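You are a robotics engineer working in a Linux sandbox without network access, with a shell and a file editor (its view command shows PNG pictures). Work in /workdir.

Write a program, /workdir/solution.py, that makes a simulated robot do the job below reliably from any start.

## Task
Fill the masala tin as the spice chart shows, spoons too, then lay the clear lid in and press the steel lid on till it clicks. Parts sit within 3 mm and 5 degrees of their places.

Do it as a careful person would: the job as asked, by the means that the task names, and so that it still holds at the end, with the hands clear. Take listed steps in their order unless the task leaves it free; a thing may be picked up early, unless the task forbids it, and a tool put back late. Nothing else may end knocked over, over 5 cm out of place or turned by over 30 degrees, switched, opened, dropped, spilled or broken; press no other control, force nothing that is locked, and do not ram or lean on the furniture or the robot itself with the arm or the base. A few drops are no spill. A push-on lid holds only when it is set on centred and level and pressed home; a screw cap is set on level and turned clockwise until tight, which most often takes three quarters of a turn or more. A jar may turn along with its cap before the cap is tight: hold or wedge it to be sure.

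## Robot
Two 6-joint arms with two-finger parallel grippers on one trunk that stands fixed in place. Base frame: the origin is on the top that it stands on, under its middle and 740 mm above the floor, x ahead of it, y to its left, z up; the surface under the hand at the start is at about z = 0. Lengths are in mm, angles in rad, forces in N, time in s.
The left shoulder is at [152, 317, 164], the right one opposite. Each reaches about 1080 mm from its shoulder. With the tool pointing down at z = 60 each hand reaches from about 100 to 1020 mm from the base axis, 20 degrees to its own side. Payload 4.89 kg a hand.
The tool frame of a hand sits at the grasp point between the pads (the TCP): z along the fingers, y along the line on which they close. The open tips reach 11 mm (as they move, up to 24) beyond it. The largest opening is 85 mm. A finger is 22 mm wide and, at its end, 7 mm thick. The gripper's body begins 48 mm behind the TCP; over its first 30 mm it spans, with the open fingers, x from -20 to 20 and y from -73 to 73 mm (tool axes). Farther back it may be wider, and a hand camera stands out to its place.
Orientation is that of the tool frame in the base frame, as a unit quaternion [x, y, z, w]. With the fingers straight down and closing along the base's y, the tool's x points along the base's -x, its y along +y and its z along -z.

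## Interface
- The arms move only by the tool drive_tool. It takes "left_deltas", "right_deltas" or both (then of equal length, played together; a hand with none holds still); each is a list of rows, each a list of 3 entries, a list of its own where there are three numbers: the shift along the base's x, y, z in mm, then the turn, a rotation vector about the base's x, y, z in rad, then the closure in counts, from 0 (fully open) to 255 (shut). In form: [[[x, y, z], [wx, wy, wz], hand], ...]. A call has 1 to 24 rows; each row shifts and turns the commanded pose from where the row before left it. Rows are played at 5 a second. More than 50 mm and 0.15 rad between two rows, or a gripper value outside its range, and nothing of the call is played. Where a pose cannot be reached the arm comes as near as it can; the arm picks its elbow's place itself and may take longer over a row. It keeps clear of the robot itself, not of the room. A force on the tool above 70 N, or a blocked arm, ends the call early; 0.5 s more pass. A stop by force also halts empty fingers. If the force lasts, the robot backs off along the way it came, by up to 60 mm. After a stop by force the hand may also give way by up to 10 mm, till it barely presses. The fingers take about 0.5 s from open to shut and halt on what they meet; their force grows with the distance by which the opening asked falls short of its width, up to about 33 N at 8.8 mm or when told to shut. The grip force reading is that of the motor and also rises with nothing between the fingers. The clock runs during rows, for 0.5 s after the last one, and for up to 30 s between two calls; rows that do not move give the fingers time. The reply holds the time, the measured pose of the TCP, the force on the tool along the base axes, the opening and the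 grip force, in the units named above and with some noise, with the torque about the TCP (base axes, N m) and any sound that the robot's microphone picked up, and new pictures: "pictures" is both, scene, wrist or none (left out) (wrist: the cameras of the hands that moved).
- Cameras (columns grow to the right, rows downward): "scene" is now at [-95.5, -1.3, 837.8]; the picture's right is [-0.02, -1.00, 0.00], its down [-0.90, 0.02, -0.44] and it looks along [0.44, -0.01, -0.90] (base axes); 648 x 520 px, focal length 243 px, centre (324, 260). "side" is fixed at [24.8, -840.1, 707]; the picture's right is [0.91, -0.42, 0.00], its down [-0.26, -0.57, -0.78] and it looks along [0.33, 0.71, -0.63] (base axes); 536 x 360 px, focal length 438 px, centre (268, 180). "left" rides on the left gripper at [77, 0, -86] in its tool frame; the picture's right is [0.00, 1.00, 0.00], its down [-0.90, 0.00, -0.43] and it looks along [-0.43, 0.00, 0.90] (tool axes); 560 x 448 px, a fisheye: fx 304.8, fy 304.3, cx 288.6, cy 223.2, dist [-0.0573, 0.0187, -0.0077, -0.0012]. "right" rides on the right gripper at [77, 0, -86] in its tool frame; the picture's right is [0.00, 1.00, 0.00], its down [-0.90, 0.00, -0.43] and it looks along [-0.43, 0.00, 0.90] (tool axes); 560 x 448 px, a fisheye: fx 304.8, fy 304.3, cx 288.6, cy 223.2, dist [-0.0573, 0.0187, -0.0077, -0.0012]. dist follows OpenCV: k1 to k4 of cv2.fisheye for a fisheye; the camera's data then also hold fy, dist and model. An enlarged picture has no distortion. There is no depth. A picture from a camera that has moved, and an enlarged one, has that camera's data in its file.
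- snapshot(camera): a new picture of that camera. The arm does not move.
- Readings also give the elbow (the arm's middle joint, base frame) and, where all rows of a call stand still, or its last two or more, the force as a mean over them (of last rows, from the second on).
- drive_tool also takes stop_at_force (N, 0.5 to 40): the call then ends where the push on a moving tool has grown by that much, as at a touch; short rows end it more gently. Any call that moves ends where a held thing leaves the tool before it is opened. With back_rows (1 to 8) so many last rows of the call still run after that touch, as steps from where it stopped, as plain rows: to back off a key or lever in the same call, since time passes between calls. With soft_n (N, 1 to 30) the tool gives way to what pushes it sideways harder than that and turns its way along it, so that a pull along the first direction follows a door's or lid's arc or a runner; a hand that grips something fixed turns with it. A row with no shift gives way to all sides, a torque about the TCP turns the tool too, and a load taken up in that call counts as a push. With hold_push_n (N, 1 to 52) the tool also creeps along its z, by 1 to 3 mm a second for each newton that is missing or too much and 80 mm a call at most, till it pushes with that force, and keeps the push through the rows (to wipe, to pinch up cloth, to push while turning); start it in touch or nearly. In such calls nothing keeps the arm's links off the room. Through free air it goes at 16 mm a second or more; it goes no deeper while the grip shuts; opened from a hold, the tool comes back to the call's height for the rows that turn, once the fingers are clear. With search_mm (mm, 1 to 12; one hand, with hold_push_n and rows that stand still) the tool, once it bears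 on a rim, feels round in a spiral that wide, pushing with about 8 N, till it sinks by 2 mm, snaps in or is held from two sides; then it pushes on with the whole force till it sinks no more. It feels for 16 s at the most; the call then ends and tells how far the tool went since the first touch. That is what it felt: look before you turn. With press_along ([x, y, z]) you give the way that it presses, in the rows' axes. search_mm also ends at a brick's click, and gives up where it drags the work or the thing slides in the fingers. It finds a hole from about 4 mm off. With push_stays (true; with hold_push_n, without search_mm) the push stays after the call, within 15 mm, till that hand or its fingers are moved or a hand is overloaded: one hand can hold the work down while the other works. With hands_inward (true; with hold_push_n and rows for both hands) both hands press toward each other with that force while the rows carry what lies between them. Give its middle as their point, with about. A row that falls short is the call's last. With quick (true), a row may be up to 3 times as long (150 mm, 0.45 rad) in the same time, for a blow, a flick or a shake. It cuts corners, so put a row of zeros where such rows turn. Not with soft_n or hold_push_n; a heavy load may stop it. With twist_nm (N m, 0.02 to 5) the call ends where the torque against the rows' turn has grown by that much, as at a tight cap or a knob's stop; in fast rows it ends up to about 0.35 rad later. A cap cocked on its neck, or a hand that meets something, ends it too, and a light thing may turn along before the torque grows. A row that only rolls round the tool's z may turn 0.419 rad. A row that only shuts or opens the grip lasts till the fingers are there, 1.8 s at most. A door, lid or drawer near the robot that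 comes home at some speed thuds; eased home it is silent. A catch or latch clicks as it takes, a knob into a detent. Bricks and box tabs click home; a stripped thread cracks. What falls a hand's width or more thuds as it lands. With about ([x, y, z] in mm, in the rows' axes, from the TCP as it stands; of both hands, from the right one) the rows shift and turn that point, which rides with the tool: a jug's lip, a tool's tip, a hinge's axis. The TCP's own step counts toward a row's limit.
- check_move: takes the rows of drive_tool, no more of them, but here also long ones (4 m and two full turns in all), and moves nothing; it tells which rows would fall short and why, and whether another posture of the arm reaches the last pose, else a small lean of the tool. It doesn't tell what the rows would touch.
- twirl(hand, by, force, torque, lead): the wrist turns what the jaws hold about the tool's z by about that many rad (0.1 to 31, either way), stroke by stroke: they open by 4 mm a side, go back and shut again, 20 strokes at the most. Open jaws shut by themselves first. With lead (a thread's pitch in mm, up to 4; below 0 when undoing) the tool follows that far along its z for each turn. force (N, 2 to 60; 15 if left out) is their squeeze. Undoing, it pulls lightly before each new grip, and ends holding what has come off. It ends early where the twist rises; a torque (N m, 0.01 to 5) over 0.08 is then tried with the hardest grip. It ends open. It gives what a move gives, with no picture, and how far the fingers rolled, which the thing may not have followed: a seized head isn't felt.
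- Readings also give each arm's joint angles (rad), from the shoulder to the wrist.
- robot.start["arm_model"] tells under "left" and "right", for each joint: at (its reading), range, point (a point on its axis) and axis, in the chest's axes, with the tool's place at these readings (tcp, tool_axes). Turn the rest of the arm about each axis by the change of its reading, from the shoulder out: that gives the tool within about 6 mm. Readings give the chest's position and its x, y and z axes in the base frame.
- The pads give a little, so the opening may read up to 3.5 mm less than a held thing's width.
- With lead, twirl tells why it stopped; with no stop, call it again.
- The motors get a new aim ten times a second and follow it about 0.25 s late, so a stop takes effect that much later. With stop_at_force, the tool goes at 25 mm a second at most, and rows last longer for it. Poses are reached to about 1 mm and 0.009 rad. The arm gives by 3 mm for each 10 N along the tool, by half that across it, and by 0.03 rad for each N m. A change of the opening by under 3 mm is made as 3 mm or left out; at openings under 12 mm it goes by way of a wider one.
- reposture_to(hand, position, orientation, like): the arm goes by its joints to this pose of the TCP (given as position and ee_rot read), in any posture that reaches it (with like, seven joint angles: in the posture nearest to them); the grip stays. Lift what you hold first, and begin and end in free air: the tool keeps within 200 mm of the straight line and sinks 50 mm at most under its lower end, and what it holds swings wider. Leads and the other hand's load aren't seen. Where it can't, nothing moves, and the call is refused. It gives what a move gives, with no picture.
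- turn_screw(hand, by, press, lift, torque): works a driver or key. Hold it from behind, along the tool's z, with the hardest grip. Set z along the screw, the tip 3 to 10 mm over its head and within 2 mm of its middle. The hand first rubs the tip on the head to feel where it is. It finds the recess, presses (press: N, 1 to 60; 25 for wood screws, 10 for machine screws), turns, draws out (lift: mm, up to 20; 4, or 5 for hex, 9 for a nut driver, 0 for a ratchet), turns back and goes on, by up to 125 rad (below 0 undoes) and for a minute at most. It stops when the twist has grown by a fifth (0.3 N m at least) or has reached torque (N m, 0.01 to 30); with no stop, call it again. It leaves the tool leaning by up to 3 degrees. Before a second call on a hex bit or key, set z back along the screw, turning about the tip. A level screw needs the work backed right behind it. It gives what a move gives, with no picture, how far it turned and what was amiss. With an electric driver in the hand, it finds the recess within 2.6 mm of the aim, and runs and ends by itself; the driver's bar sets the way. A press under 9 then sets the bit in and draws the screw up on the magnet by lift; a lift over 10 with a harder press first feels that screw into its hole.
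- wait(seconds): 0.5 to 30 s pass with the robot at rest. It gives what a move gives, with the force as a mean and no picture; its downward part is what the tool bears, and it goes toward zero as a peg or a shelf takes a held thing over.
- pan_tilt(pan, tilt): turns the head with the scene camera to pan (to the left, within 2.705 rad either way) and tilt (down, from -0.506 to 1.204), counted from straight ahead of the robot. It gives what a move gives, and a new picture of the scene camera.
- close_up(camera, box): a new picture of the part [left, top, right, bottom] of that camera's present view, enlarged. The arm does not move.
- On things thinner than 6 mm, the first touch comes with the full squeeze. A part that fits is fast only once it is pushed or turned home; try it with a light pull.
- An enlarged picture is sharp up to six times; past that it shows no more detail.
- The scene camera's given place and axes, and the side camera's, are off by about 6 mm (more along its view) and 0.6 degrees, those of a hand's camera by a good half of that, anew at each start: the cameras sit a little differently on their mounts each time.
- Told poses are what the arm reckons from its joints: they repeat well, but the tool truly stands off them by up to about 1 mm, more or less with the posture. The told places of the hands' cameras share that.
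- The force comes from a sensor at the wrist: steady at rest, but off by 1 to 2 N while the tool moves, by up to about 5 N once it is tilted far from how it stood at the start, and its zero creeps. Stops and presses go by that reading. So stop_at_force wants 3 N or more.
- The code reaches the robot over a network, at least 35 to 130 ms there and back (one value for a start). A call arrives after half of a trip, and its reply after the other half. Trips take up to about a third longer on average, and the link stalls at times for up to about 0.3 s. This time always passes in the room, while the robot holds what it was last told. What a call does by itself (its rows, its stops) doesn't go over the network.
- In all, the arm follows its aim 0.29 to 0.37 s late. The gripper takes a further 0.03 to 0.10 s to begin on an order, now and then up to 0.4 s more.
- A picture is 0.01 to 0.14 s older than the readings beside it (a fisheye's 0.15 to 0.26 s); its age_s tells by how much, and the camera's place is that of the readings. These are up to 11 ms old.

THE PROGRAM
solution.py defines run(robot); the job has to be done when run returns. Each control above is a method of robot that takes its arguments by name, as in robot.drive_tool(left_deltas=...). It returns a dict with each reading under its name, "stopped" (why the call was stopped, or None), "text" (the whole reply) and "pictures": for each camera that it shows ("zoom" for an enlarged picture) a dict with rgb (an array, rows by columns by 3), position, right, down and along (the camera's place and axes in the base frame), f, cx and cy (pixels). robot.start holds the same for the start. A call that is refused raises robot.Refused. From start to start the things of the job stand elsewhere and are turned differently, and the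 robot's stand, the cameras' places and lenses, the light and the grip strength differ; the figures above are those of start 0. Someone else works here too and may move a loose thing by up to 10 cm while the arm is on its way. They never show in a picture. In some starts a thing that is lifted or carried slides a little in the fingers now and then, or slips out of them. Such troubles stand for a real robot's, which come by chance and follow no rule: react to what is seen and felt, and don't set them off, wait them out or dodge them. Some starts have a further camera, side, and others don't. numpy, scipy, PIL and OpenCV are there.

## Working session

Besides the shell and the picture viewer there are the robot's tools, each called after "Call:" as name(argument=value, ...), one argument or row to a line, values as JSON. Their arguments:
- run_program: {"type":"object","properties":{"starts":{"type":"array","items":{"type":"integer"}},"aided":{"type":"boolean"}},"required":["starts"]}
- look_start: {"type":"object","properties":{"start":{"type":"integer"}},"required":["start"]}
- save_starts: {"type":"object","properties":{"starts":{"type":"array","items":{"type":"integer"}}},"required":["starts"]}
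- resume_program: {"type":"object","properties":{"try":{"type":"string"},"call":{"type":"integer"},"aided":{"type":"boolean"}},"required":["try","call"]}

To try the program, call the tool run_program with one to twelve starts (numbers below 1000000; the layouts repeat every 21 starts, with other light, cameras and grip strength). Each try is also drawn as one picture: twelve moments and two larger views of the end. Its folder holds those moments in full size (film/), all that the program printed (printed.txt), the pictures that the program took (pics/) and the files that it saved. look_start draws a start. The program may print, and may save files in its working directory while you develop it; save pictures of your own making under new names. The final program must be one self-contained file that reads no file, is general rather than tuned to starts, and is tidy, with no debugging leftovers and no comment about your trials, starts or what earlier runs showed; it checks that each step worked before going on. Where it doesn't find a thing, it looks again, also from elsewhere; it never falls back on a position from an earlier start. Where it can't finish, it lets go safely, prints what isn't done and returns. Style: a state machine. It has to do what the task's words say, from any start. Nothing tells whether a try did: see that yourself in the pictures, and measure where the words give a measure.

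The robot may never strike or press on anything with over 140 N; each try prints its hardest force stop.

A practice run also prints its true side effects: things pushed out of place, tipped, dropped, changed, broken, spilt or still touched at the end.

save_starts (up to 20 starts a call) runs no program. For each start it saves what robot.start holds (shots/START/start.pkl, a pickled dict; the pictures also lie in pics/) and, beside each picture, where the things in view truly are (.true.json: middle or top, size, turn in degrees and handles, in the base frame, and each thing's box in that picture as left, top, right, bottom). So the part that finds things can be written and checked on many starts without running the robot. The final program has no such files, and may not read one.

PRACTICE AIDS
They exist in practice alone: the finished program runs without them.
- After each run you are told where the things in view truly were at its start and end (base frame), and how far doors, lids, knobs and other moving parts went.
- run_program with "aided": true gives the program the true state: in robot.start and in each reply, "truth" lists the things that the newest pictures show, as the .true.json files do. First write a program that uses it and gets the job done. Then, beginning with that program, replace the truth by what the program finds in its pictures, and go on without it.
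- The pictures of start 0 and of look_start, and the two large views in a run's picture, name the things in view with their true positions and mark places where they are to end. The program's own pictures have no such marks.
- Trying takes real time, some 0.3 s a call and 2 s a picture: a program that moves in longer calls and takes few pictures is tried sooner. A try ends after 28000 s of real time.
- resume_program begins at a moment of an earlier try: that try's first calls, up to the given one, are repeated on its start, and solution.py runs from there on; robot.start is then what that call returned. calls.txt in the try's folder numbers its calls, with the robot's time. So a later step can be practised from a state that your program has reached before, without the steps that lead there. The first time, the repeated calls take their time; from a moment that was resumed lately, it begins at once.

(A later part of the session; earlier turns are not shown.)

```bash
cd /workdir && ls && wc -l src/* && cat src/1_geometry.py src/2_world.py
```

```text
__pycache__
dev
pics
runs
shots
solution.py
src
start0
v
  195 src/1_geometry.py
  204 src/2_world.py
  137 src/3_view.py
  238 src/4a_vision.py
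   76 src/4b_chart.py
  244 src/5_arm.py
  211 src/6_grasp.py
  587 src/7_job.py
 1892 total
"""Fills a masala tin as its spice chart shows, lays the clear lid in and presses the steel lid on.

Lengths are in mm, angles in rad. A pose is [x, y, z, yaw, pitch]: the fingers always close along a
level line, and with pitch 0 they point straight down.
"""
import re
from collections import Counter
from contextlib import contextmanager
from copy import copy
from dataclasses import dataclass, field, replace
from enum import Enum, auto
from functools import cached_property, partial
from itertools import product

import cv2
import numpy as np
from scipy import ndimage
from scipy.optimize import least_squares, linear_sum_assignment
from scipy.signal import fftconvolve
from scipy.spatial.transform import Rotation


class Trouble(Exception):
    """A step did not work."""


# ---------------------------------------------------------------------------------- geometry

UP = np.array([0.0, 0.0, 1.0])


def heading(angle):
    """The level unit vector at this angle from the base's x."""
    return np.stack([np.cos(angle), np.sin(angle), np.zeros_like(angle)], -1)


def bearing(vector):
    return np.arctan2(vector[..., 1], vector[..., 0])


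def wrap(angle):
    return (angle + np.pi) % (2 * np.pi) - np.pi


def around(count):
    return np.arange(count) * 2 * np.pi / count


def length(vector):
    return np.sqrt(np.einsum("...i,...i", vector, vector))


def apart(a, b):
    """The level distance between two points."""
    return np.hypot(a[..., 0] - b[..., 0], a[..., 1] - b[..., 1])


def to_segment(points, start, end):
    along = end - start
    share = np.clip(((points - start) * along).sum(-1) / (along * along).sum(-1), 0, 1)
    return length(points - start - share[..., None] * along)


def turned(vector, angle):
    """The vector turned about the vertical."""
    return vector[0] * heading(angle) + vector[1] * heading(angle + np.pi / 2) + vector[2] * UP


def tool_axes(poses):
    """The tool's x, y and z as the columns of a matrix."""
    ahead, pitch = heading(poses[..., 3]), poses[..., 4, None]
    x = np.sin(pitch) * UP - np.cos(pitch) * ahead
    z = -np.cos(pitch) * UP - np.sin(pitch) * ahead
    return np.stack([x, np.cross(z, x), z], -1)


def shifted(poses, shift):
    moved = np.array(poses, float)
    moved[..., :3] += shift
    return moved


def backed_off(poses, distance):
    return shifted(poses, -np.asarray(distance)[..., None] * tool_axes(poses)[..., 2])


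def steps_along(path, step, turn):
    """Poses along a chain of poses, without its first, at most a step and a turn apart."""
    poses = []
    for a, b in zip(path, path[1:]):
        count = int(max(length(b[:3] - a[:3]) / step, length(b[3:] - a[3:]) / turn)) + 1
        poses.append(np.linspace(a, b, count + 1)[1:])
    return np.concatenate(poses)


# ---------------------------------------------------------------------------------- the robot's body

SIDES = {"left": 1, "right": -1}
SHOULDERS = {hand: np.array([60.0, 420 * side, 164]) for hand, side in SIDES.items()}
WIDE_OPEN = 85.0
FINGER_HALF_WIDTH = 11.0
FINGER_OUTLINE = (  # height over the tip, distance from the pad's face, half width
    [(height, out, FINGER_HALF_WIDTH) for height in (0, 12, 24, 37) for out in (0, 7)]
    + [(height, 13.4, 7) for height in (7, 17, 28, 39)] + [(44, 22, 12), (51, 32, 14)])
UPPER_ARM, FOREARM, WRIST_OFFSET, WRIST_LINK, WRIST_TO_TCP = 425, 392, 134, 100, 242
MAST = [(np.array(a, float), np.array(b, float), radius) for a, b, radius in (
    ([-10, 0, 0], [-165, 0, 620], 32), ([0, 0, -20], [0, 0, 15], 60), ([-100, 0, 95], [55, 0, 95], 22))]


def from_feet(points):
    """The level distance to the feet of the mast and of the arms."""
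    return np.min([apart(points, UP) - 55] + [apart(points, shoulder) - 95 for shoulder in SHOULDERS.values()], 0)


def tip_reach(opening):
    """How far the fingertips stand beyond the TCP."""
    return np.interp(opening, [0, 20, 40, 58, 70, WIDE_OPEN], [24, 24, 22.5, 19.4, 16.2, 11])


def finger_points(opening):
    """Points on the fingers' surfaces, in the tool frame."""
    return np.array([[x * half_width, side * (opening / 2 + out), tip_reach(opening) - height]
                     for x, side, (height, out, half_width) in product((-1, 0, 1), (-1, 1), FINGER_OUTLINE)])


def hand_spheres(opening):
    """Spheres round the gripper's links, body and camera: rows of centre (tool frame) and radius."""
    links = [[0, side * y, z, 18] for side in (-1, 1) for y, z in (
        (19 + opening / 2, -38), (35 + 0.3 * opening, -55), (50 + opening / 10, -75))]
    return np.array(links + [[0, 0, -z, 40] for z in (88, 112, 136, 160)] + [[72, 0, -95, 26]], float)


def sight_line(distance):
    """Points from a hand's camera most of the way to a point so far beyond the TCP, in the tool frame."""
    return np.linspace([77, 0, -60], [0, 0, distance], 12)[:-3]


class Skeleton:
    """One arm's links for a batch of poses, with the elbow up."""

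    def __init__(self, hand, poses):
        poses = np.atleast_2d(poses)
        self.tcp, self.axes = poses[:, :3], tool_axes(poses)
        side, pointing = SIDES[hand], self.axes[..., 2]
        shoulder = np.tile(SHOULDERS[hand], (len(poses), 1))
        wrist = self.tcp - WRIST_TO_TCP * pointing
        radius, towards = apart(wrist, shoulder), bearing(wrist - shoulder)
        self.pan = towards + side * np.arcsin(np.minimum(1, WRIST_OFFSET / radius))
        ahead, leftward = heading(self.pan), heading(self.pan + np.pi / 2)
        offset = -side * leftward
        link = np.cross(pointing, leftward)
        link /= length(link)[:, None]
        bend = wrist - WRIST_LINK * link
        out, rise = ((bend - shoulder) * ahead).sum(1), bend[:, 2] - shoulder[:, 2]
        span = np.hypot(out, rise)
        cosine = (UPPER_ARM ** 2 + span ** 2 - FOREARM ** 2) / (2 * UPPER_ARM * span)
        lift = (np.arctan2(rise, out) + np.arccos(np.clip(cosine, -1, 1)))[:, None]
        elbow = shoulder + UPPER_ARM * (np.cos(lift) * ahead + np.sin(lift) * UP)
        spare_turn = np.pi - np.abs(self.pan - poses[:, 3])
        self.in_reach = ((radius > WRIST_OFFSET + 30) & (span < UPPER_ARM + FOREARM - 25)
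                         & (np.abs(towards) < 2.4) & (spare_turn * np.cos(poses[:, 4]) > 0.15))
        self.links = {
            "base": (shoulder - 200 * UP, shoulder + 20 * UP, 65),
            "housing": (shoulder + 38 * offset, shoulder + 158 * offset, 62),
            "upper arm": (shoulder + 138 * offset, elbow + 138 * offset, 58),
            "elbow": (elbow + 158 * offset, elbow, 62),
            "forearm": (elbow, bend - 127 * offset, 48),
            "wrist 1": (bend - 147 * offset, bend - 7 * offset, 42),
            "wrist 2": (bend - 15 * link, bend + 110 * link, 42),
            "wrist 3": (wrist - 20 * pointing, wrist + 70 * pointing, 42)}

    def from_tool(self, points):
        return self.tcp[:, None] + points @ self.axes.transpose(0, 2, 1)

    def spheres(self, *names):
        """Centres and radii of spheres strung along these links."""
        centres = [np.linspace(*self.links[name][:2], 5, axis=1) for name in names]
        return np.concatenate(centres, 1), np.repeat([self.links[name][2] for name in names], 5)

    def capsules(self, opening):
        """The whole arm at its first pose, as rows of start, end and radius."""
        y, tip = opening / 2 + 4, tip_reach(opening) - 3
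        parts = [([0, 0, -88], [0, 0, -170], 42), ([30, 0, -110], [72, 0, -95], 26)]
        for side in (-1, 1):
            parts += [([x, side * y, tip], [x, side * y, tip - 34], 5) for x in (-7.5, 0, 7.5)]
            parts += [([0, side * (y + 6), tip - 9], [0, side * (y + 7), -30], 10),
                      ([0, side * (y + 14), -38], [0, side * 50, -80], 22),
                      ([0, side * (y + 6), -40], [0, 0, -75], 22)]
        hand = [(*self.from_tool(np.array([a, b], float))[0], radius) for a, b, radius in parts]
        return [(a[0], b[0], radius) for a, b, radius in self.links.values()] + hand


def twist(hand, poses):
    """How far the wrist is turned from the middle of its range."""
    return Skeleton(hand, poses).pan - poses[..., 3]


# ---------------------------------------------------------------------------------- the things

@dataclass(frozen=True)
class Kind:
    """A round part: its solid as rings (inner radius, outer radius, top) and its rim (radius, height)."""
    name: str
    rings: tuple
    rim: tuple

    @property
    def radius(self):
        return max(ring[1] for ring in self.rings)

    @property
    def height(self):
        return max(ring[2] for ring in self.rings)


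TIN_FLOOR, SPICE_TOP, RING_RADIUS = 4.0, 24.0, 60.5
BOWL_OFFSET, HANDLE_HALF_WIDTH = 11.0, 4.0
TIN = Kind("tin", ((92, 95, 66), (0, 95, TIN_FLOOR)), (94.3, 66))
CUP = Kind("cup", ((25.5, 29, 40), (0, 29, SPICE_TOP)), (28.6, 40))
SPOON = Kind("spoon", ((0, 21, 10),), (10, 10))
CLEAR_LID = Kind("clear lid", ((0, 90.5, 3), (0, 9, 18)), (91, 4))
STEEL_LID = Kind("steel lid", ((0, 99, 16), (0, 15, 36)), (94.7, 14.8))
COUNTS = {STEEL_LID: 1, TIN: 1, CLEAR_LID: 1, CUP: 7, SPOON: 2}
SEATS = {(TIN, CUP): TIN_FLOOR, (CUP, SPOON): SPICE_TOP,  # how high a part sits in another
         (TIN, CLEAR_LID): TIN_FLOOR + CUP.height, (TIN, STEEL_LID): 54.0}


def play(host, kind):
    """How far off the middle of a host a part can be and still count as in it."""
    return max(host.radius - kind.radius, 0) + 12


@dataclass(eq=False)
class Thing:
    """A part, the middle of its underside and, for a spoon, where its handle points."""
    kind: Kind
    place: np.ndarray
    yaw: float = 0.0
    spice: str = ""
    colours: list = field(default_factory=list)  # of its spice against the table, one for each sighting

    def __str__(self):
        return f"{self.spice} {self.kind.name}".strip()

    def distance(self, points):
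        radius, height = apart(points, self.place), points[..., 2] - self.place[2]
        nearest = np.inf
        for inner, outer, top in self.kind.rings:
            beside = np.maximum(inner - radius, radius - outer) if inner else radius - outer
            above = height - top
            outside = np.hypot(np.maximum(beside, 0), np.maximum(above, 0))
            nearest = np.minimum(nearest, outside + np.minimum(np.maximum(beside, above), 0))
        return nearest

    def contour(self):
        """Points along the edge that shows best from above, and their level outward normals."""
        radius, height = self.kind.rim
        normals = heading(around(int(40 + radius)))
        if self.kind is not SPOON:
            return self.place + radius * normals + height * UP, normals
        bowl = heading(np.linspace(0.7, 2 * np.pi - 0.7, 24))
        sides = [[along, side * HANDLE_HALF_WIDTH, 0, 0, side, 0] for along in range(1, 20, 2) for side in (-1, 1)]
        end = [[SPOON.radius, across, 0, 1, 0, 0] for across in (-2, 0, 2)]
        points, normals = np.hsplit(np.vstack([np.hstack([radius * bowl - [BOWL_OFFSET, 0, 0], bowl]), sides, end]), 2)
        turn = Rotation.from_rotvec(self.yaw * UP)
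        return self.place + turn.apply(points) + height * UP, turn.apply(normals)

    def circle(self, radius, height):
        return self.place + radius * heading(around(24)) + height * UP

    def outline(self):
        """Points round the part's widest ring."""
        _, radius, top = self.kind.rings[0]
        ring = self.place + radius * heading(around(int(10 + radius / 4)))
        return np.concatenate([ring, ring + top * UP])


@dataclass(eq=False)
class Board:
    """A sheet on a stand that leans back: the middle of its lower edge, and the way its back points."""
    HEIGHT, DEPTH, LEAN = 268.0, 193.0, 0.49
    width: float
    foot: np.ndarray
    yaw: float

    def point(self, right, up):
        """The place on the sheet so far to the right of its middle and so far up from its lower edge."""
        slope = np.sin(self.LEAN) * heading(self.yaw) + np.cos(self.LEAN) * UP
        return self.foot + np.multiply.outer(right, heading(self.yaw - np.pi / 2)) + np.multiply.outer(up, slope)

    def corners(self, margin=0.0):
        right, top = self.width / 2 + margin, self.HEIGHT / np.cos(self.LEAN) + margin
        return self.point(np.array([-right, right, right, -right]), np.array([-margin, -margin, top, top]))

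    def outline(self):
        return np.concatenate([self.corners(10), self.corners(10)[:2] + self.DEPTH * heading(self.yaw)])

    def distance(self, points):
        deep, right = (points - self.foot) @ heading(self.yaw), (points - self.foot) @ heading(self.yaw - np.pi / 2)
        before = points[..., 2] * np.sin(self.LEAN) - deep * np.cos(self.LEAN)
        beside = np.abs(right) - self.width / 2
        facing = np.maximum.reduce([before, -deep, deep - self.DEPTH, points[..., 2] - self.HEIGHT])
        return np.hypot(np.maximum(beside, 0), np.maximum(facing, 0)) + np.minimum(np.maximum(beside, facing), 0)


@dataclass(eq=False)
class Table:
    """The table's top: the way it faces, and its near right and far left corners along its own axes."""
    WALL_GAP = 90.0
    yaw: float
    low: np.ndarray
    high: np.ndarray

    def own(self, points):
        return points @ heading(self.yaw + np.array([0, np.pi / 2])).T

    def inset(self, points):
        own = self.own(points)
        return np.minimum(own - self.low, self.high - own).min(-1)

    def reach_under(self, boards):
        """Widens the top to where boards that hide it stand."""
        self.high = np.max([self.high] + [self.own(board.corners()).max(0) for board in boards], 0)

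    def distance(self, points):
        """To the walls that stand beyond its far and left edges."""
        return (self.high + self.WALL_GAP - self.own(points)).min(-1)


class World:
    """What the robot knows of its surroundings."""

    def __init__(self):
        self.table, self.boards, self.things, self.arms = None, [], [], []

    def all(self, kind):
        return [thing for thing in self.things if thing.kind is kind]

    def loose(self):
        """The things that stand on the table itself."""
        return [thing for thing in self.things if thing.place[2] == 0]

    @contextmanager
    def changed(self, removed, added=()):
        """The world for a while with some things taken out and others put in."""
        things, self.things = self.things, [thing for thing in self.things if thing not in removed] + list(added)
        try:
            yield
        finally:
            self.things = things

    def support(self, kind, place):
        """The height of what a part of this kind stands on at a place."""
        return max([0.0] + [host.place[2] + SEATS[host.kind, kind] for host in self.things
                            if (host.kind, kind) in SEATS and apart(place, host.place) < play(host.kind, kind)])

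    def could_hold(self, thing):
        """Whether a part could lie there without cutting through the robot or the wall of another part."""
        points = thing.contour()[0]
        walls = [apart(points, other.place) - other.kind.rim[0] for other in self.things
                 if other.kind in (TIN, CUP) and other.place[2] + other.kind.height > thing.place[2] + 14]
        return from_feet(points).min() > -5 and not any(wall.min() < -5 and wall.max() > 3 for wall in walls)

    def room(self, points, skip=()):
        """How far points are from the walls, the boards and the things."""
        gaps = [self.table.distance(points)] + [board.distance(points) - 8 for board in self.boards]
        return np.min(gaps + [thing.distance(points) for thing in self.things if thing not in skip], 0)

    def margins(self, arm, poses, opening, load=None, skip=()):
        """For each pose, the room left to the surroundings and the room left to the robot itself.

        load holds points of a carried thing in the tool frame.
        """
        body = Skeleton(arm.hand, poses)
        count = len(body.tcp)
        solid = finger_points(opening) if load is None else np.concatenate([finger_points(opening), load])
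        spheres = hand_spheres(opening)
        solid, hand = body.from_tool(solid), body.from_tool(spheres[:, :3])
        wrist, wrist_radii = body.spheres("wrist 1", "wrist 2", "wrist 3")
        upper, upper_radii = body.spheres("upper arm", "elbow", "forearm")
        front, front_radii = np.concatenate([hand, wrist], 1), np.r_[spheres[:, 3], wrist_radii]
        whole, whole_radii = np.concatenate([front, upper], 1), np.r_[front_radii, upper_radii]

        room = [self.room(solid, skip), self.room(front, skip) - front_radii,
                self.room(upper, self.things) - upper_radii, front[..., 2] - front_radii + 8]
        own = [np.where(body.in_reach, np.inf, -100.0).reshape(count, 1)]
        for name in ("base", "housing", "upper arm"):
            start, end, radius = body.links[name]
            own.append(to_segment(solid, start[:, None], end[:, None]) - radius - 22)
            own.append(to_segment(front, start[:, None], end[:, None]) - front_radii - radius - 32)
        for start, end, radius in MAST:
            own.append(to_segment(solid, start, end) - radius)
            own.append(to_segment(whole, start, end) - whole_radii - radius)
        for other in self.arms:
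            if other is not arm:
                for start, end, radius in other.at_rest[:10]:
                    own.append(to_segment(whole, start, end) - whole_radii - radius - 35)
                own.append(to_segment(solid, *other.at_rest[0][:2]) - 90)
        return np.concatenate(room, 1).min(1), np.concatenate(own, 1).min(1)
```

```bash
cd /workdir && cat src/5_arm.py src/6_grasp.py
```

```text
# ---------------------------------------------------------------------------------- moving

POSE_WEIGHTS = np.array([1, 1, 1, 90, 200])  # mm that a rad of yaw or of pitch counts for


def effort(a, b):
    return length((a - b) * POSE_WEIGHTS)


def plan_path(free, start, goal, low, high, random):
    """A chain of poses from start to goal that passes free(): straight, over the top, or by two growing trees."""

    def clear_part(*path):
        poses = steps_along(path, 10, 0.07)
        blocked = np.flatnonzero(~free(poses))
        return poses[:blocked[0]] if len(blocked) else poses, not len(blocked)

    def shortened(path):
        path = [path[0], *steps_along(path, 60, 0.5)]
        kept = [0]
        while kept[-1] < len(path) - 1:
            ahead = range(len(path) - 1, kept[-1] + 1, -1)
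            kept.append(next((i for i in ahead if clear_part(path[kept[-1]], path[i])[1]), kept[-1] + 1))
        return [path[i] for i in kept]

    if clear_part(start, goal)[1]:
        return [start, goal]
    for height in np.linspace(min(start[2], goal[2]), high[2], 6)[1:]:
        path = [start, *(shifted(end, max(0, height - end[2]) * UP) for end in (start, goal)), goal]
        if clear_part(*path)[1]:
            return shortened(path)
    trees = [[[start]], [[goal]]]
    for attempt in range(500):
        aim, branches = random.uniform(low, high), {}
        for side in (attempt % 2, 1 - attempt % 2):
            branch = min(trees[side], key=lambda branch: effort(branch[-1], aim))
            poses, arrived = clear_part(branch[-1], aim)
            if not arrived and len(poses) < 4:
                break
            aim = aim if arrived else poses[len(poses) * 2 // 3]
            branches[side] = branch + [aim]
            trees[side].append(branches[side])
            if arrived and len(branches) == 2:
                return shortened(branches[0] + branches[1][-2::-1])
    return None


class Rig:
    """The link to the robot, with its latest readings."""

    def __init__(self, robot):
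        self.robot, self.readings = robot, dict(robot.start)
        self.world = World()
        self.world.arms = [Arm(self, hand) for hand in SIDES]
        self.random = np.random.default_rng(0)
        self.heard_click = False

    def call(self, control, **arguments):
        try:
            reply = getattr(self.robot, control)(**arguments)
        except self.robot.Refused as refusal:
            raise Trouble(f"{control} was refused: {refusal}") from refusal
        if isinstance(reply, dict):
            self.readings.update(reply)
            self.heard_click |= bool(re.search(r"heard:.*(click|snap)", reply["text"]))
        return reply

    def view(self, picture, arm=None):
        """A View of a picture taken just now; arm is the one that the camera rides on."""
        capsules = MAST + [capsule for each in self.world.arms for capsule in each.capsules()]
        view = View(picture, capsules, slack=12 if arm else 0)
        return view if arm is None or arm.camera_error is None else view.corrected(arm.axes, arm.camera_error)


class Arm:
    """One arm with its gripper and camera."""

    def __init__(self, rig, hand):
        self.rig, self.hand = rig, hand
        self.closure = 0
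        self.camera_error = None
        self.rest, self.at_rest = self.pose, self.capsules()
        self.take_aim(self.pose)

    def reading(self, name):
        return np.array(self.rig.readings[f"{self.hand}_{name}"], float)

    @property
    def position(self):
        return self.reading("position")

    @property
    def axes(self):
        return Rotation.from_quat(self.reading("ee_rot")).as_matrix()

    @property
    def opening(self):
        return float(self.reading("grip_width"))

    @property
    def pose(self):
        axes = self.axes
        angles = np.arctan2(-axes[0, 1], axes[1, 1]), np.arctan2(axes[2, 0], -axes[2, 2])
        return self.unwound(np.r_[self.position, angles][None])[0]

    def unwound(self, poses):
        """The same poses with their yaw on the turn that the wrist has to take."""
        poses, pan = poses.copy(), Skeleton(self.hand, poses).pan
        poses[:, 3] = pan + wrap(poses[:, 3] - pan)
        return poses

    def capsules(self):
        return Skeleton(self.hand, self.pose).capsules(self.opening)

    def look(self):
        return self.rig.view(self.rig.call("snapshot", camera=self.hand)["pictures"][self.hand], self)

    def rows(self, poses):
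        shifts = np.diff(np.vstack([self.aim, poses[:, :3]]), axis=0)
        turns = Rotation.from_matrix(np.concatenate([self.aim_axes[None], tool_axes(poses)]))
        turns = (turns[1:] * turns[:-1].inv()).as_rotvec()
        return [[shift.tolist(), turn.tolist(), self.closure] for shift, turn in zip(shifts, turns)]

    def still(self, count):
        return [[[0, 0, 0], [0, 0, 0], self.closure]] * count

    def drive(self, rows, **options):
        return self.rig.call("drive_tool", **{f"{self.hand}_deltas": rows}, **options)

    def take_aim(self, pose):
        """Notes the pose that the arm is told to hold, which the next rows start from.

        The arm stands up to half of its finest step off that pose; what is beyond that is drift.
        """
        miss, slip = self.position - pose[:3], Rotation.from_matrix(self.axes @ tool_axes(pose).T).as_rotvec()
        self.aim = self.position - 0.75 * np.clip(miss, -0.55, 0.55)
        self.aim_axes = Rotation.from_rotvec(-0.75 * np.clip(slip, -0.005, 0.005)).as_matrix() @ self.axes

    def play(self, rows, **options):
        """Plays rows and comes to rest; tells whether a touch ended them."""
        rows = rows + self.still(1)
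        for first in range(0, len(rows), 24):
            stop = self.drive(rows[first:first + 24], **options)["stopped"]
            if stop:
                self.take_aim(self.pose)
                if "as much as was asked" in stop:
                    return True
                raise Trouble(stop)
        return False

    def move(self, *poses, step=40, **options):
        """Goes straight from pose to pose; tells whether a touch ended the move."""
        touched = self.play(self.rows(steps_along([self.pose, *poses], step, 0.125)), **options)
        self.take_aim(self.pose if touched else poses[-1])
        return touched

    def trim(self, pose):
        """Comes as near to a pose, on the level, as the arm's finest step allows."""
        for _ in range(2):
            miss = pose[:2] - self.position[:2]
            if np.abs(miss).max() > 0.65:
                self.play([[[*miss, 0], [0, 0, 0], self.closure]])
                self.take_aim(self.pose)

    def lift(self, height, step, **options):
        """Goes straight up, or down, and leaves the rest of the pose just as it is; tells of a touch."""
        count = int(abs(height) / step) + 1
        touched = self.play([[[0, 0, height / count], [0, 0, 0], self.closure]] * count, **options)
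        self.take_aim(self.pose)
        return touched

    def glide(self, stroke):
        """Shifts and turns slowly on the level, and keeps whatever pressure it has."""
        count = int(effort(stroke, 0) / 4) + 1
        self.play([[[*stroke[:2] / count, 0], [0, 0, stroke[3] / count], self.closure]] * count)
        self.take_aim(self.pose)

    def set_opening(self, opening):
        self.closure = int(np.clip(round(255 * (1 - opening / WIDE_OPEN)), 0, 255))
        self.drive(self.still(1))

    def allows(self, path):
        """Whether the robot itself finds a chain of poses in reach."""
        step = max(25, sum(effort(a, b) for a, b in zip(path, path[1:])) / max(1, 23 - len(path)))
        rows = self.rows(steps_along(path, step, step / POSE_WEIGHTS[3]))
        return "every row is in reach" in self.rig.call("check_move", **{f"{self.hand}_deltas": rows[:24]})["text"]

    def route(self, goal, load=None, skip=(), then=(), also=None, opening=None):
        """A path to the goal that keeps clear of everything, from whose end the poses in then can be reached.

        also may give a further margin that the poses have to keep.
        """
        ends = np.array([self.pose, goal])

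        def margins(poses):
            room, own = self.rig.world.margins(self, poses, opening or self.opening, load, skip)
            return room if also is None else np.minimum(room, also(poses)), own

        end_room, end_own = margins(ends)
        carrying = load is not None
        low = np.r_[ends[:, :2].min(0) - 220, ends[:, 2].min(), ends[:, 3].min() - 1, ends[:, 4].min()]
        high = np.r_[ends[:, :2].max(0) + 220, ends[:, 2].max() + (70 if carrying else 220),
                     ends[:, 3].max() + 1, ends[:, 4].max()]
        for wanted_own in (0, 12, 25):
            def free(poses):
                room, own = margins(poses)
                away = effort(poses[:, None], ends)
                return ((room >= np.minimum(14 if carrying else 25, (end_room - 1.5 + 0.15 * away).min(1)))
                        & (own >= np.minimum(wanted_own, (end_own - 1.5 + 0.05 * away).min(1))))

            path = plan_path(free, *ends, low, high, self.rig.random)
            if path is None:
                break
            if self.allows([*path, *then]):
                return path
        return None

    def follow(self, path, step=40):
        self.move(*path[1:], step=step)
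        if effort(self.pose, path[-1]) > 12:
            raise Trouble(f"the {self.hand} arm fell short of its aim")

    def travel(self, goal, **options):
        path = self.route(goal, **options)
        if path is None:
            raise Trouble(f"the {self.hand} arm has no clear way")
        self.follow(path)

    def choose_rest(self):
        """Moves high up and off to its own side, where it waits while the other arm works."""
        angles = SIDES[self.hand] * np.arange(-0.5, 1.0, 0.1)
        places = SHOULDERS[self.hand] + 320 * heading(angles) + 240 * UP
        poses = np.column_stack([places, angles, np.zeros_like(angles)])
        room, own = self.rig.world.margins(self, poses, WIDE_OPEN)
        self.rest = poses[np.argmax(np.minimum(room, 50) + np.minimum(own, 10) - 40 * np.abs(angles - angles[6]))]
        self.move(shifted(self.pose, (self.rest[2] - self.pose[2]) * UP))
        self.park()
        self.at_rest = self.capsules()

    def park(self):
        if effort(self.pose, self.rest) > 15:
            self.travel(self.rest)


# ---------------------------------------------------------------------------------- choosing grips

RELEASE = 4.0  # how much wider than a part the fingers open to leave it in the tin
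LEANS = np.radians([0, 15, -15, 27, -27, 38, -38, 48, 57])


@dataclass(frozen=True)
class Grip:
    """A way to take a part.

    The pads close from opening to width, reaching depth under the height top but staying over floor. Their
    middle is off the part's by ahead and aside (the tool's own level axes) and by along (a spoon's handle).
    They are told to close to shut; from a light grip they open without springing wide.
    """
    width: float
    opening: float
    top: float
    depth: float
    floor: float = 0.0
    ahead: float = 0.0
    aside: float = 0.0
    along: float = 0.0
    shut: float = 0.0

    def poses(self, arm, thing, pitch=0.0, yaws=None):
        if yaws is None:
            yaws = thing.yaw + around(2) if self is BY_HANDLE else around(120)
        lean, reach = abs(np.sin(pitch)), tip_reach(self.width)
        corner = max(self.floor + 2, self.top - self.depth - 14 * lean)
        offset = [self.ahead + (reach - FINGER_HALF_WIDTH) * np.sin(pitch), self.aside,
                  corner + FINGER_HALF_WIDTH * lean + reach * np.cos(pitch)]
        places = thing.place + self.along * heading(thing.yaw) + turned(offset, yaws)
        return arm.unwound(np.column_stack([places, yaws, np.full_like(yaws, pitch)]))

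    def hover(self, poses, gap=12):
        """Back along the tool from these poses, to where the fingertips are over the part."""
        pitch = poses[..., 4]
        return backed_off(poses, (self.depth + 14 * np.abs(np.sin(pitch)) + gap) / np.cos(pitch))

    def holds(self, arm):
        fits = 15 < arm.opening < 45 if self is BY_BOWL else -3.5 < arm.opening - self.width < 2.5
        return fits and arm.reading("gripper_force") > 6


BY_SIDES = Grip(58, WIDE_OPEN, 40, 15)
BY_WALL = Grip(5.5, 26, 40, 13, floor=SPICE_TOP, aside=27)
BY_HANDLE = Grip(8, 30, 10, 5.5, along=9.5, shut=5.5)
BY_BOWL = Grip(20, 66, 10, 8, along=-BOWL_OFFSET)
GRIPS_TO_PLACE = {
    CUP: (BY_SIDES, BY_WALL),
    SPOON: (BY_HANDLE,),
    CLEAR_LID: (Grip(19, 54, 18, 12, floor=3),),
    STEEL_LID: (Grip(29, 64, 36, 17, floor=16),)}
GRIPS_TO_SHIFT = {**GRIPS_TO_PLACE, SPOON: (BY_HANDLE, BY_BOWL)}


class Hold:
    """A part in a hand: where it is from the TCP, and how it is turned, both with the tool's yaw taken out."""

    def __init__(self, arm, thing, grip):
        self.arm, self.thing, self.grip = arm, thing, grip
        pose = arm.pose
        self.offset, self.turn, self.pitch = turned(thing.place - pose[:3], -pose[3]), thing.yaw - pose[3], pose[4]
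        if grip is BY_HANDLE:  # the pads centre and straighten the handle
            self.offset[1], self.turn = 0.0, np.pi * round(self.turn / np.pi)
        if grip is BY_WALL:  # the cup sags, and its foot swings toward the pads
            self.offset[1:] = 2.3 - grip.aside, self.offset[2] - 2
        self.first_offset = self.offset

    def note(self, found):
        """Takes over where a picture shows the part; returns how far it has slid since it was taken."""
        pose = self.arm.pose
        slide = turned(found.place - self.carried(pose).place, -pose[3])
        self.offset = self.offset + slide * [1, self.grip is not BY_WALL, 0]
        return length(self.offset - self.first_offset)

    def carried(self, pose):
        """The part as it is when the hand has this pose."""
        return replace(self.thing, place=pose[:3] + turned(self.offset, pose[3]), yaw=pose[3] + self.turn)

    def poses(self, place, yaws):
        """The hand's poses that bring the part to a place."""
        places = place - turned(self.offset, yaws)
        return self.arm.unwound(np.column_stack([places, yaws, np.full_like(yaws, self.pitch)]))

    def load(self):
        pose = np.array([0, 0, 0, 0, self.pitch])
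        return self.carried(pose).outline() @ tool_axes(pose)


@dataclass(eq=False)
class Pick:
    """How to take a part up; direct if it can go to its place from there."""
    arm: Arm
    thing: Thing
    grip: Grip
    pose: np.ndarray
    opening: float
    score: float
    direct: bool = False

    @property
    def roomy(self):
        return self.opening >= self.grip.width + 12

    def count_like(self, others):
        return sum(other.arm is self.arm and effort(other.pose, self.pose) < 35 for other in others)


def rate(world, arm, stations, opening, thing, least_room, enough_room, load=None):
    """Scores for pose candidates that each pass through several stations; -inf for those that do not fit."""
    room, own = world.margins(arm, np.concatenate(stations), opening, load, skip=[thing])
    room, own = (margin.reshape(len(stations), -1).min(0) for margin in (room, own))
    wrist_turn = np.abs(twist(arm.hand, stations[0]))
    score = 20 * np.minimum(room / enough_room, 1) + 0.25 * np.minimum(own, 30) - 0.6 * wrist_turn
    return np.where((room >= least_room) & (own >= 0), score, -np.inf)


def rate_picks(world, arm, thing, grip, pitch):
    """Poses to take a part, their scores, and the widest opening with which any of them fits."""
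    poses = grip.poses(arm, thing, pitch)
    hover = grip.hover(poses)
    stations = [poses, (poses + hover) / 2, hover, shifted(poses, 14 * UP)]
    for opening, least_room in ((grip.opening, 5), (grip.width + 12, 2), (grip.width + 6, 0), (grip.width + RELEASE, -1)):
        scores = rate(world, arm, stations, opening, thing, least_room, 20)
        if np.isfinite(scores).any():
            break
    blind = np.minimum(*world.margins(arm, hover, opening, sight_line(35), skip=[thing])) < 0
    scores -= 0.4 * (grip.opening - opening) + 12 * abs(pitch) + 15 * blind
    if grip is BY_BOWL:
        scores -= 8 + 10 * np.abs(np.sin(2 * (poses[:, 3] - thing.yaw)))
    return poses, scores, opening


def over_tin(poses, target):
    """The poses raised so that a part bound for the target is clear above the tin."""
    return shifted(poses, (TIN.height + 12 - target.place[2]) * UP)


def rate_puts(world, arm, poses, thing, grip, target, least_room):
    stations = [poses, shifted(poses, 8 * UP), over_tin(poses, target)]
    return rate(world, arm, stations, grip.width + RELEASE, thing, least_room, 4)


class Placing:
    """The ways in which the arms could put a part in its place."""

    def __init__(self, world, thing, target):
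        self.world, self.thing = world, thing
        grips = GRIPS_TO_PLACE[thing.kind]
        for least_room, self.grip in product((1.2, 0.0, -2.0), grips):
            self.scores = {arm: rate_puts(world, arm, self.grip.poses(arm, target), thing, self.grip, target, least_room)
                           for arm in world.arms}
            if any(np.isfinite(scores).any() for scores in self.scores.values()):
                return
        raise Trouble(f"there is no room for the fingers at the place of the {thing}")

    def picks(self, thing):
        """Picks that lead straight to the place, with the part where thing says."""
        for arm, puts in self.scores.items():
            if np.isfinite(puts).any():
                poses, scores, opening = rate_picks(self.world, arm, thing, self.grip, 0.0)
                scores = scores + (puts if self.grip is BY_HANDLE else puts.max())
                scores -= 0.02 * apart(poses, SHOULDERS[arm.hand])
                yield from (Pick(arm, thing, self.grip, pose, opening, score, True)
                            for pose, score in zip(poses, scores) if np.isfinite(score))


def shifting_picks(world, thing):
    """Picks, leaning if need be, that do to move a part somewhere handier."""
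    for arm, grip, pitch in product(world.arms, GRIPS_TO_SHIFT[thing.kind], LEANS):
        if grip is not BY_WALL or pitch == 0:
            poses, scores, opening = rate_picks(world, arm, thing, grip, pitch)
            yield from (Pick(arm, thing, grip, pose, opening, score)
                        for pose, score in zip(poses, scores) if np.isfinite(score))


def varied(picks, count):
    """The best picks that differ clearly from each other."""
    chosen = []
    for pick in sorted(picks, key=lambda pick: -pick.score):
        if len(chosen) < count and not pick.count_like(chosen):
            chosen.append(pick)
    return chosen


def spots_aside(world, hold, placing):
    """Poses that set a held part down on a free spot from which it can go straight to its place, best first."""
    thing, arm = hold.thing, hold.arm
    spots = grid([60, -650], [620, 650], 20).reshape(-1, 3)
    gaps = np.min([world.room(spots + 2 * UP, [thing]), world.table.inset(spots), from_feet(spots) - 42], 0)
    gaps -= thing.kind.radius
    costs = apart(spots, thing.place) + 0.5 * apart(spots, world.all(TIN)[0].place) - 6 * np.minimum(gaps, 55)
    tried = []
    for index in np.argsort(costs):
        spot = spots[index]
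        if gaps[index] < 14 or any(apart(spot, other) < 35 for other in tried):
            continue
        tried.append(spot)
        poses = hold.poses(spot, around(36))
        scores = rate(world, arm, [poses, hold.grip.hover(poses), shifted(poses, 20 * UP)],
                      hold.grip.opening, thing, 8, 20) - 2 * np.abs(poses[:, 3] - arm.pose[3])
        if np.isfinite(scores).any():
            pose = poses[np.argmax(scores)]
            moved = hold.carried(pose)
            with world.changed([thing], [moved]):
                handy = any(pick.opening == pick.grip.opening for pick in placing.picks(moved))
            if handy:
                yield pose
```

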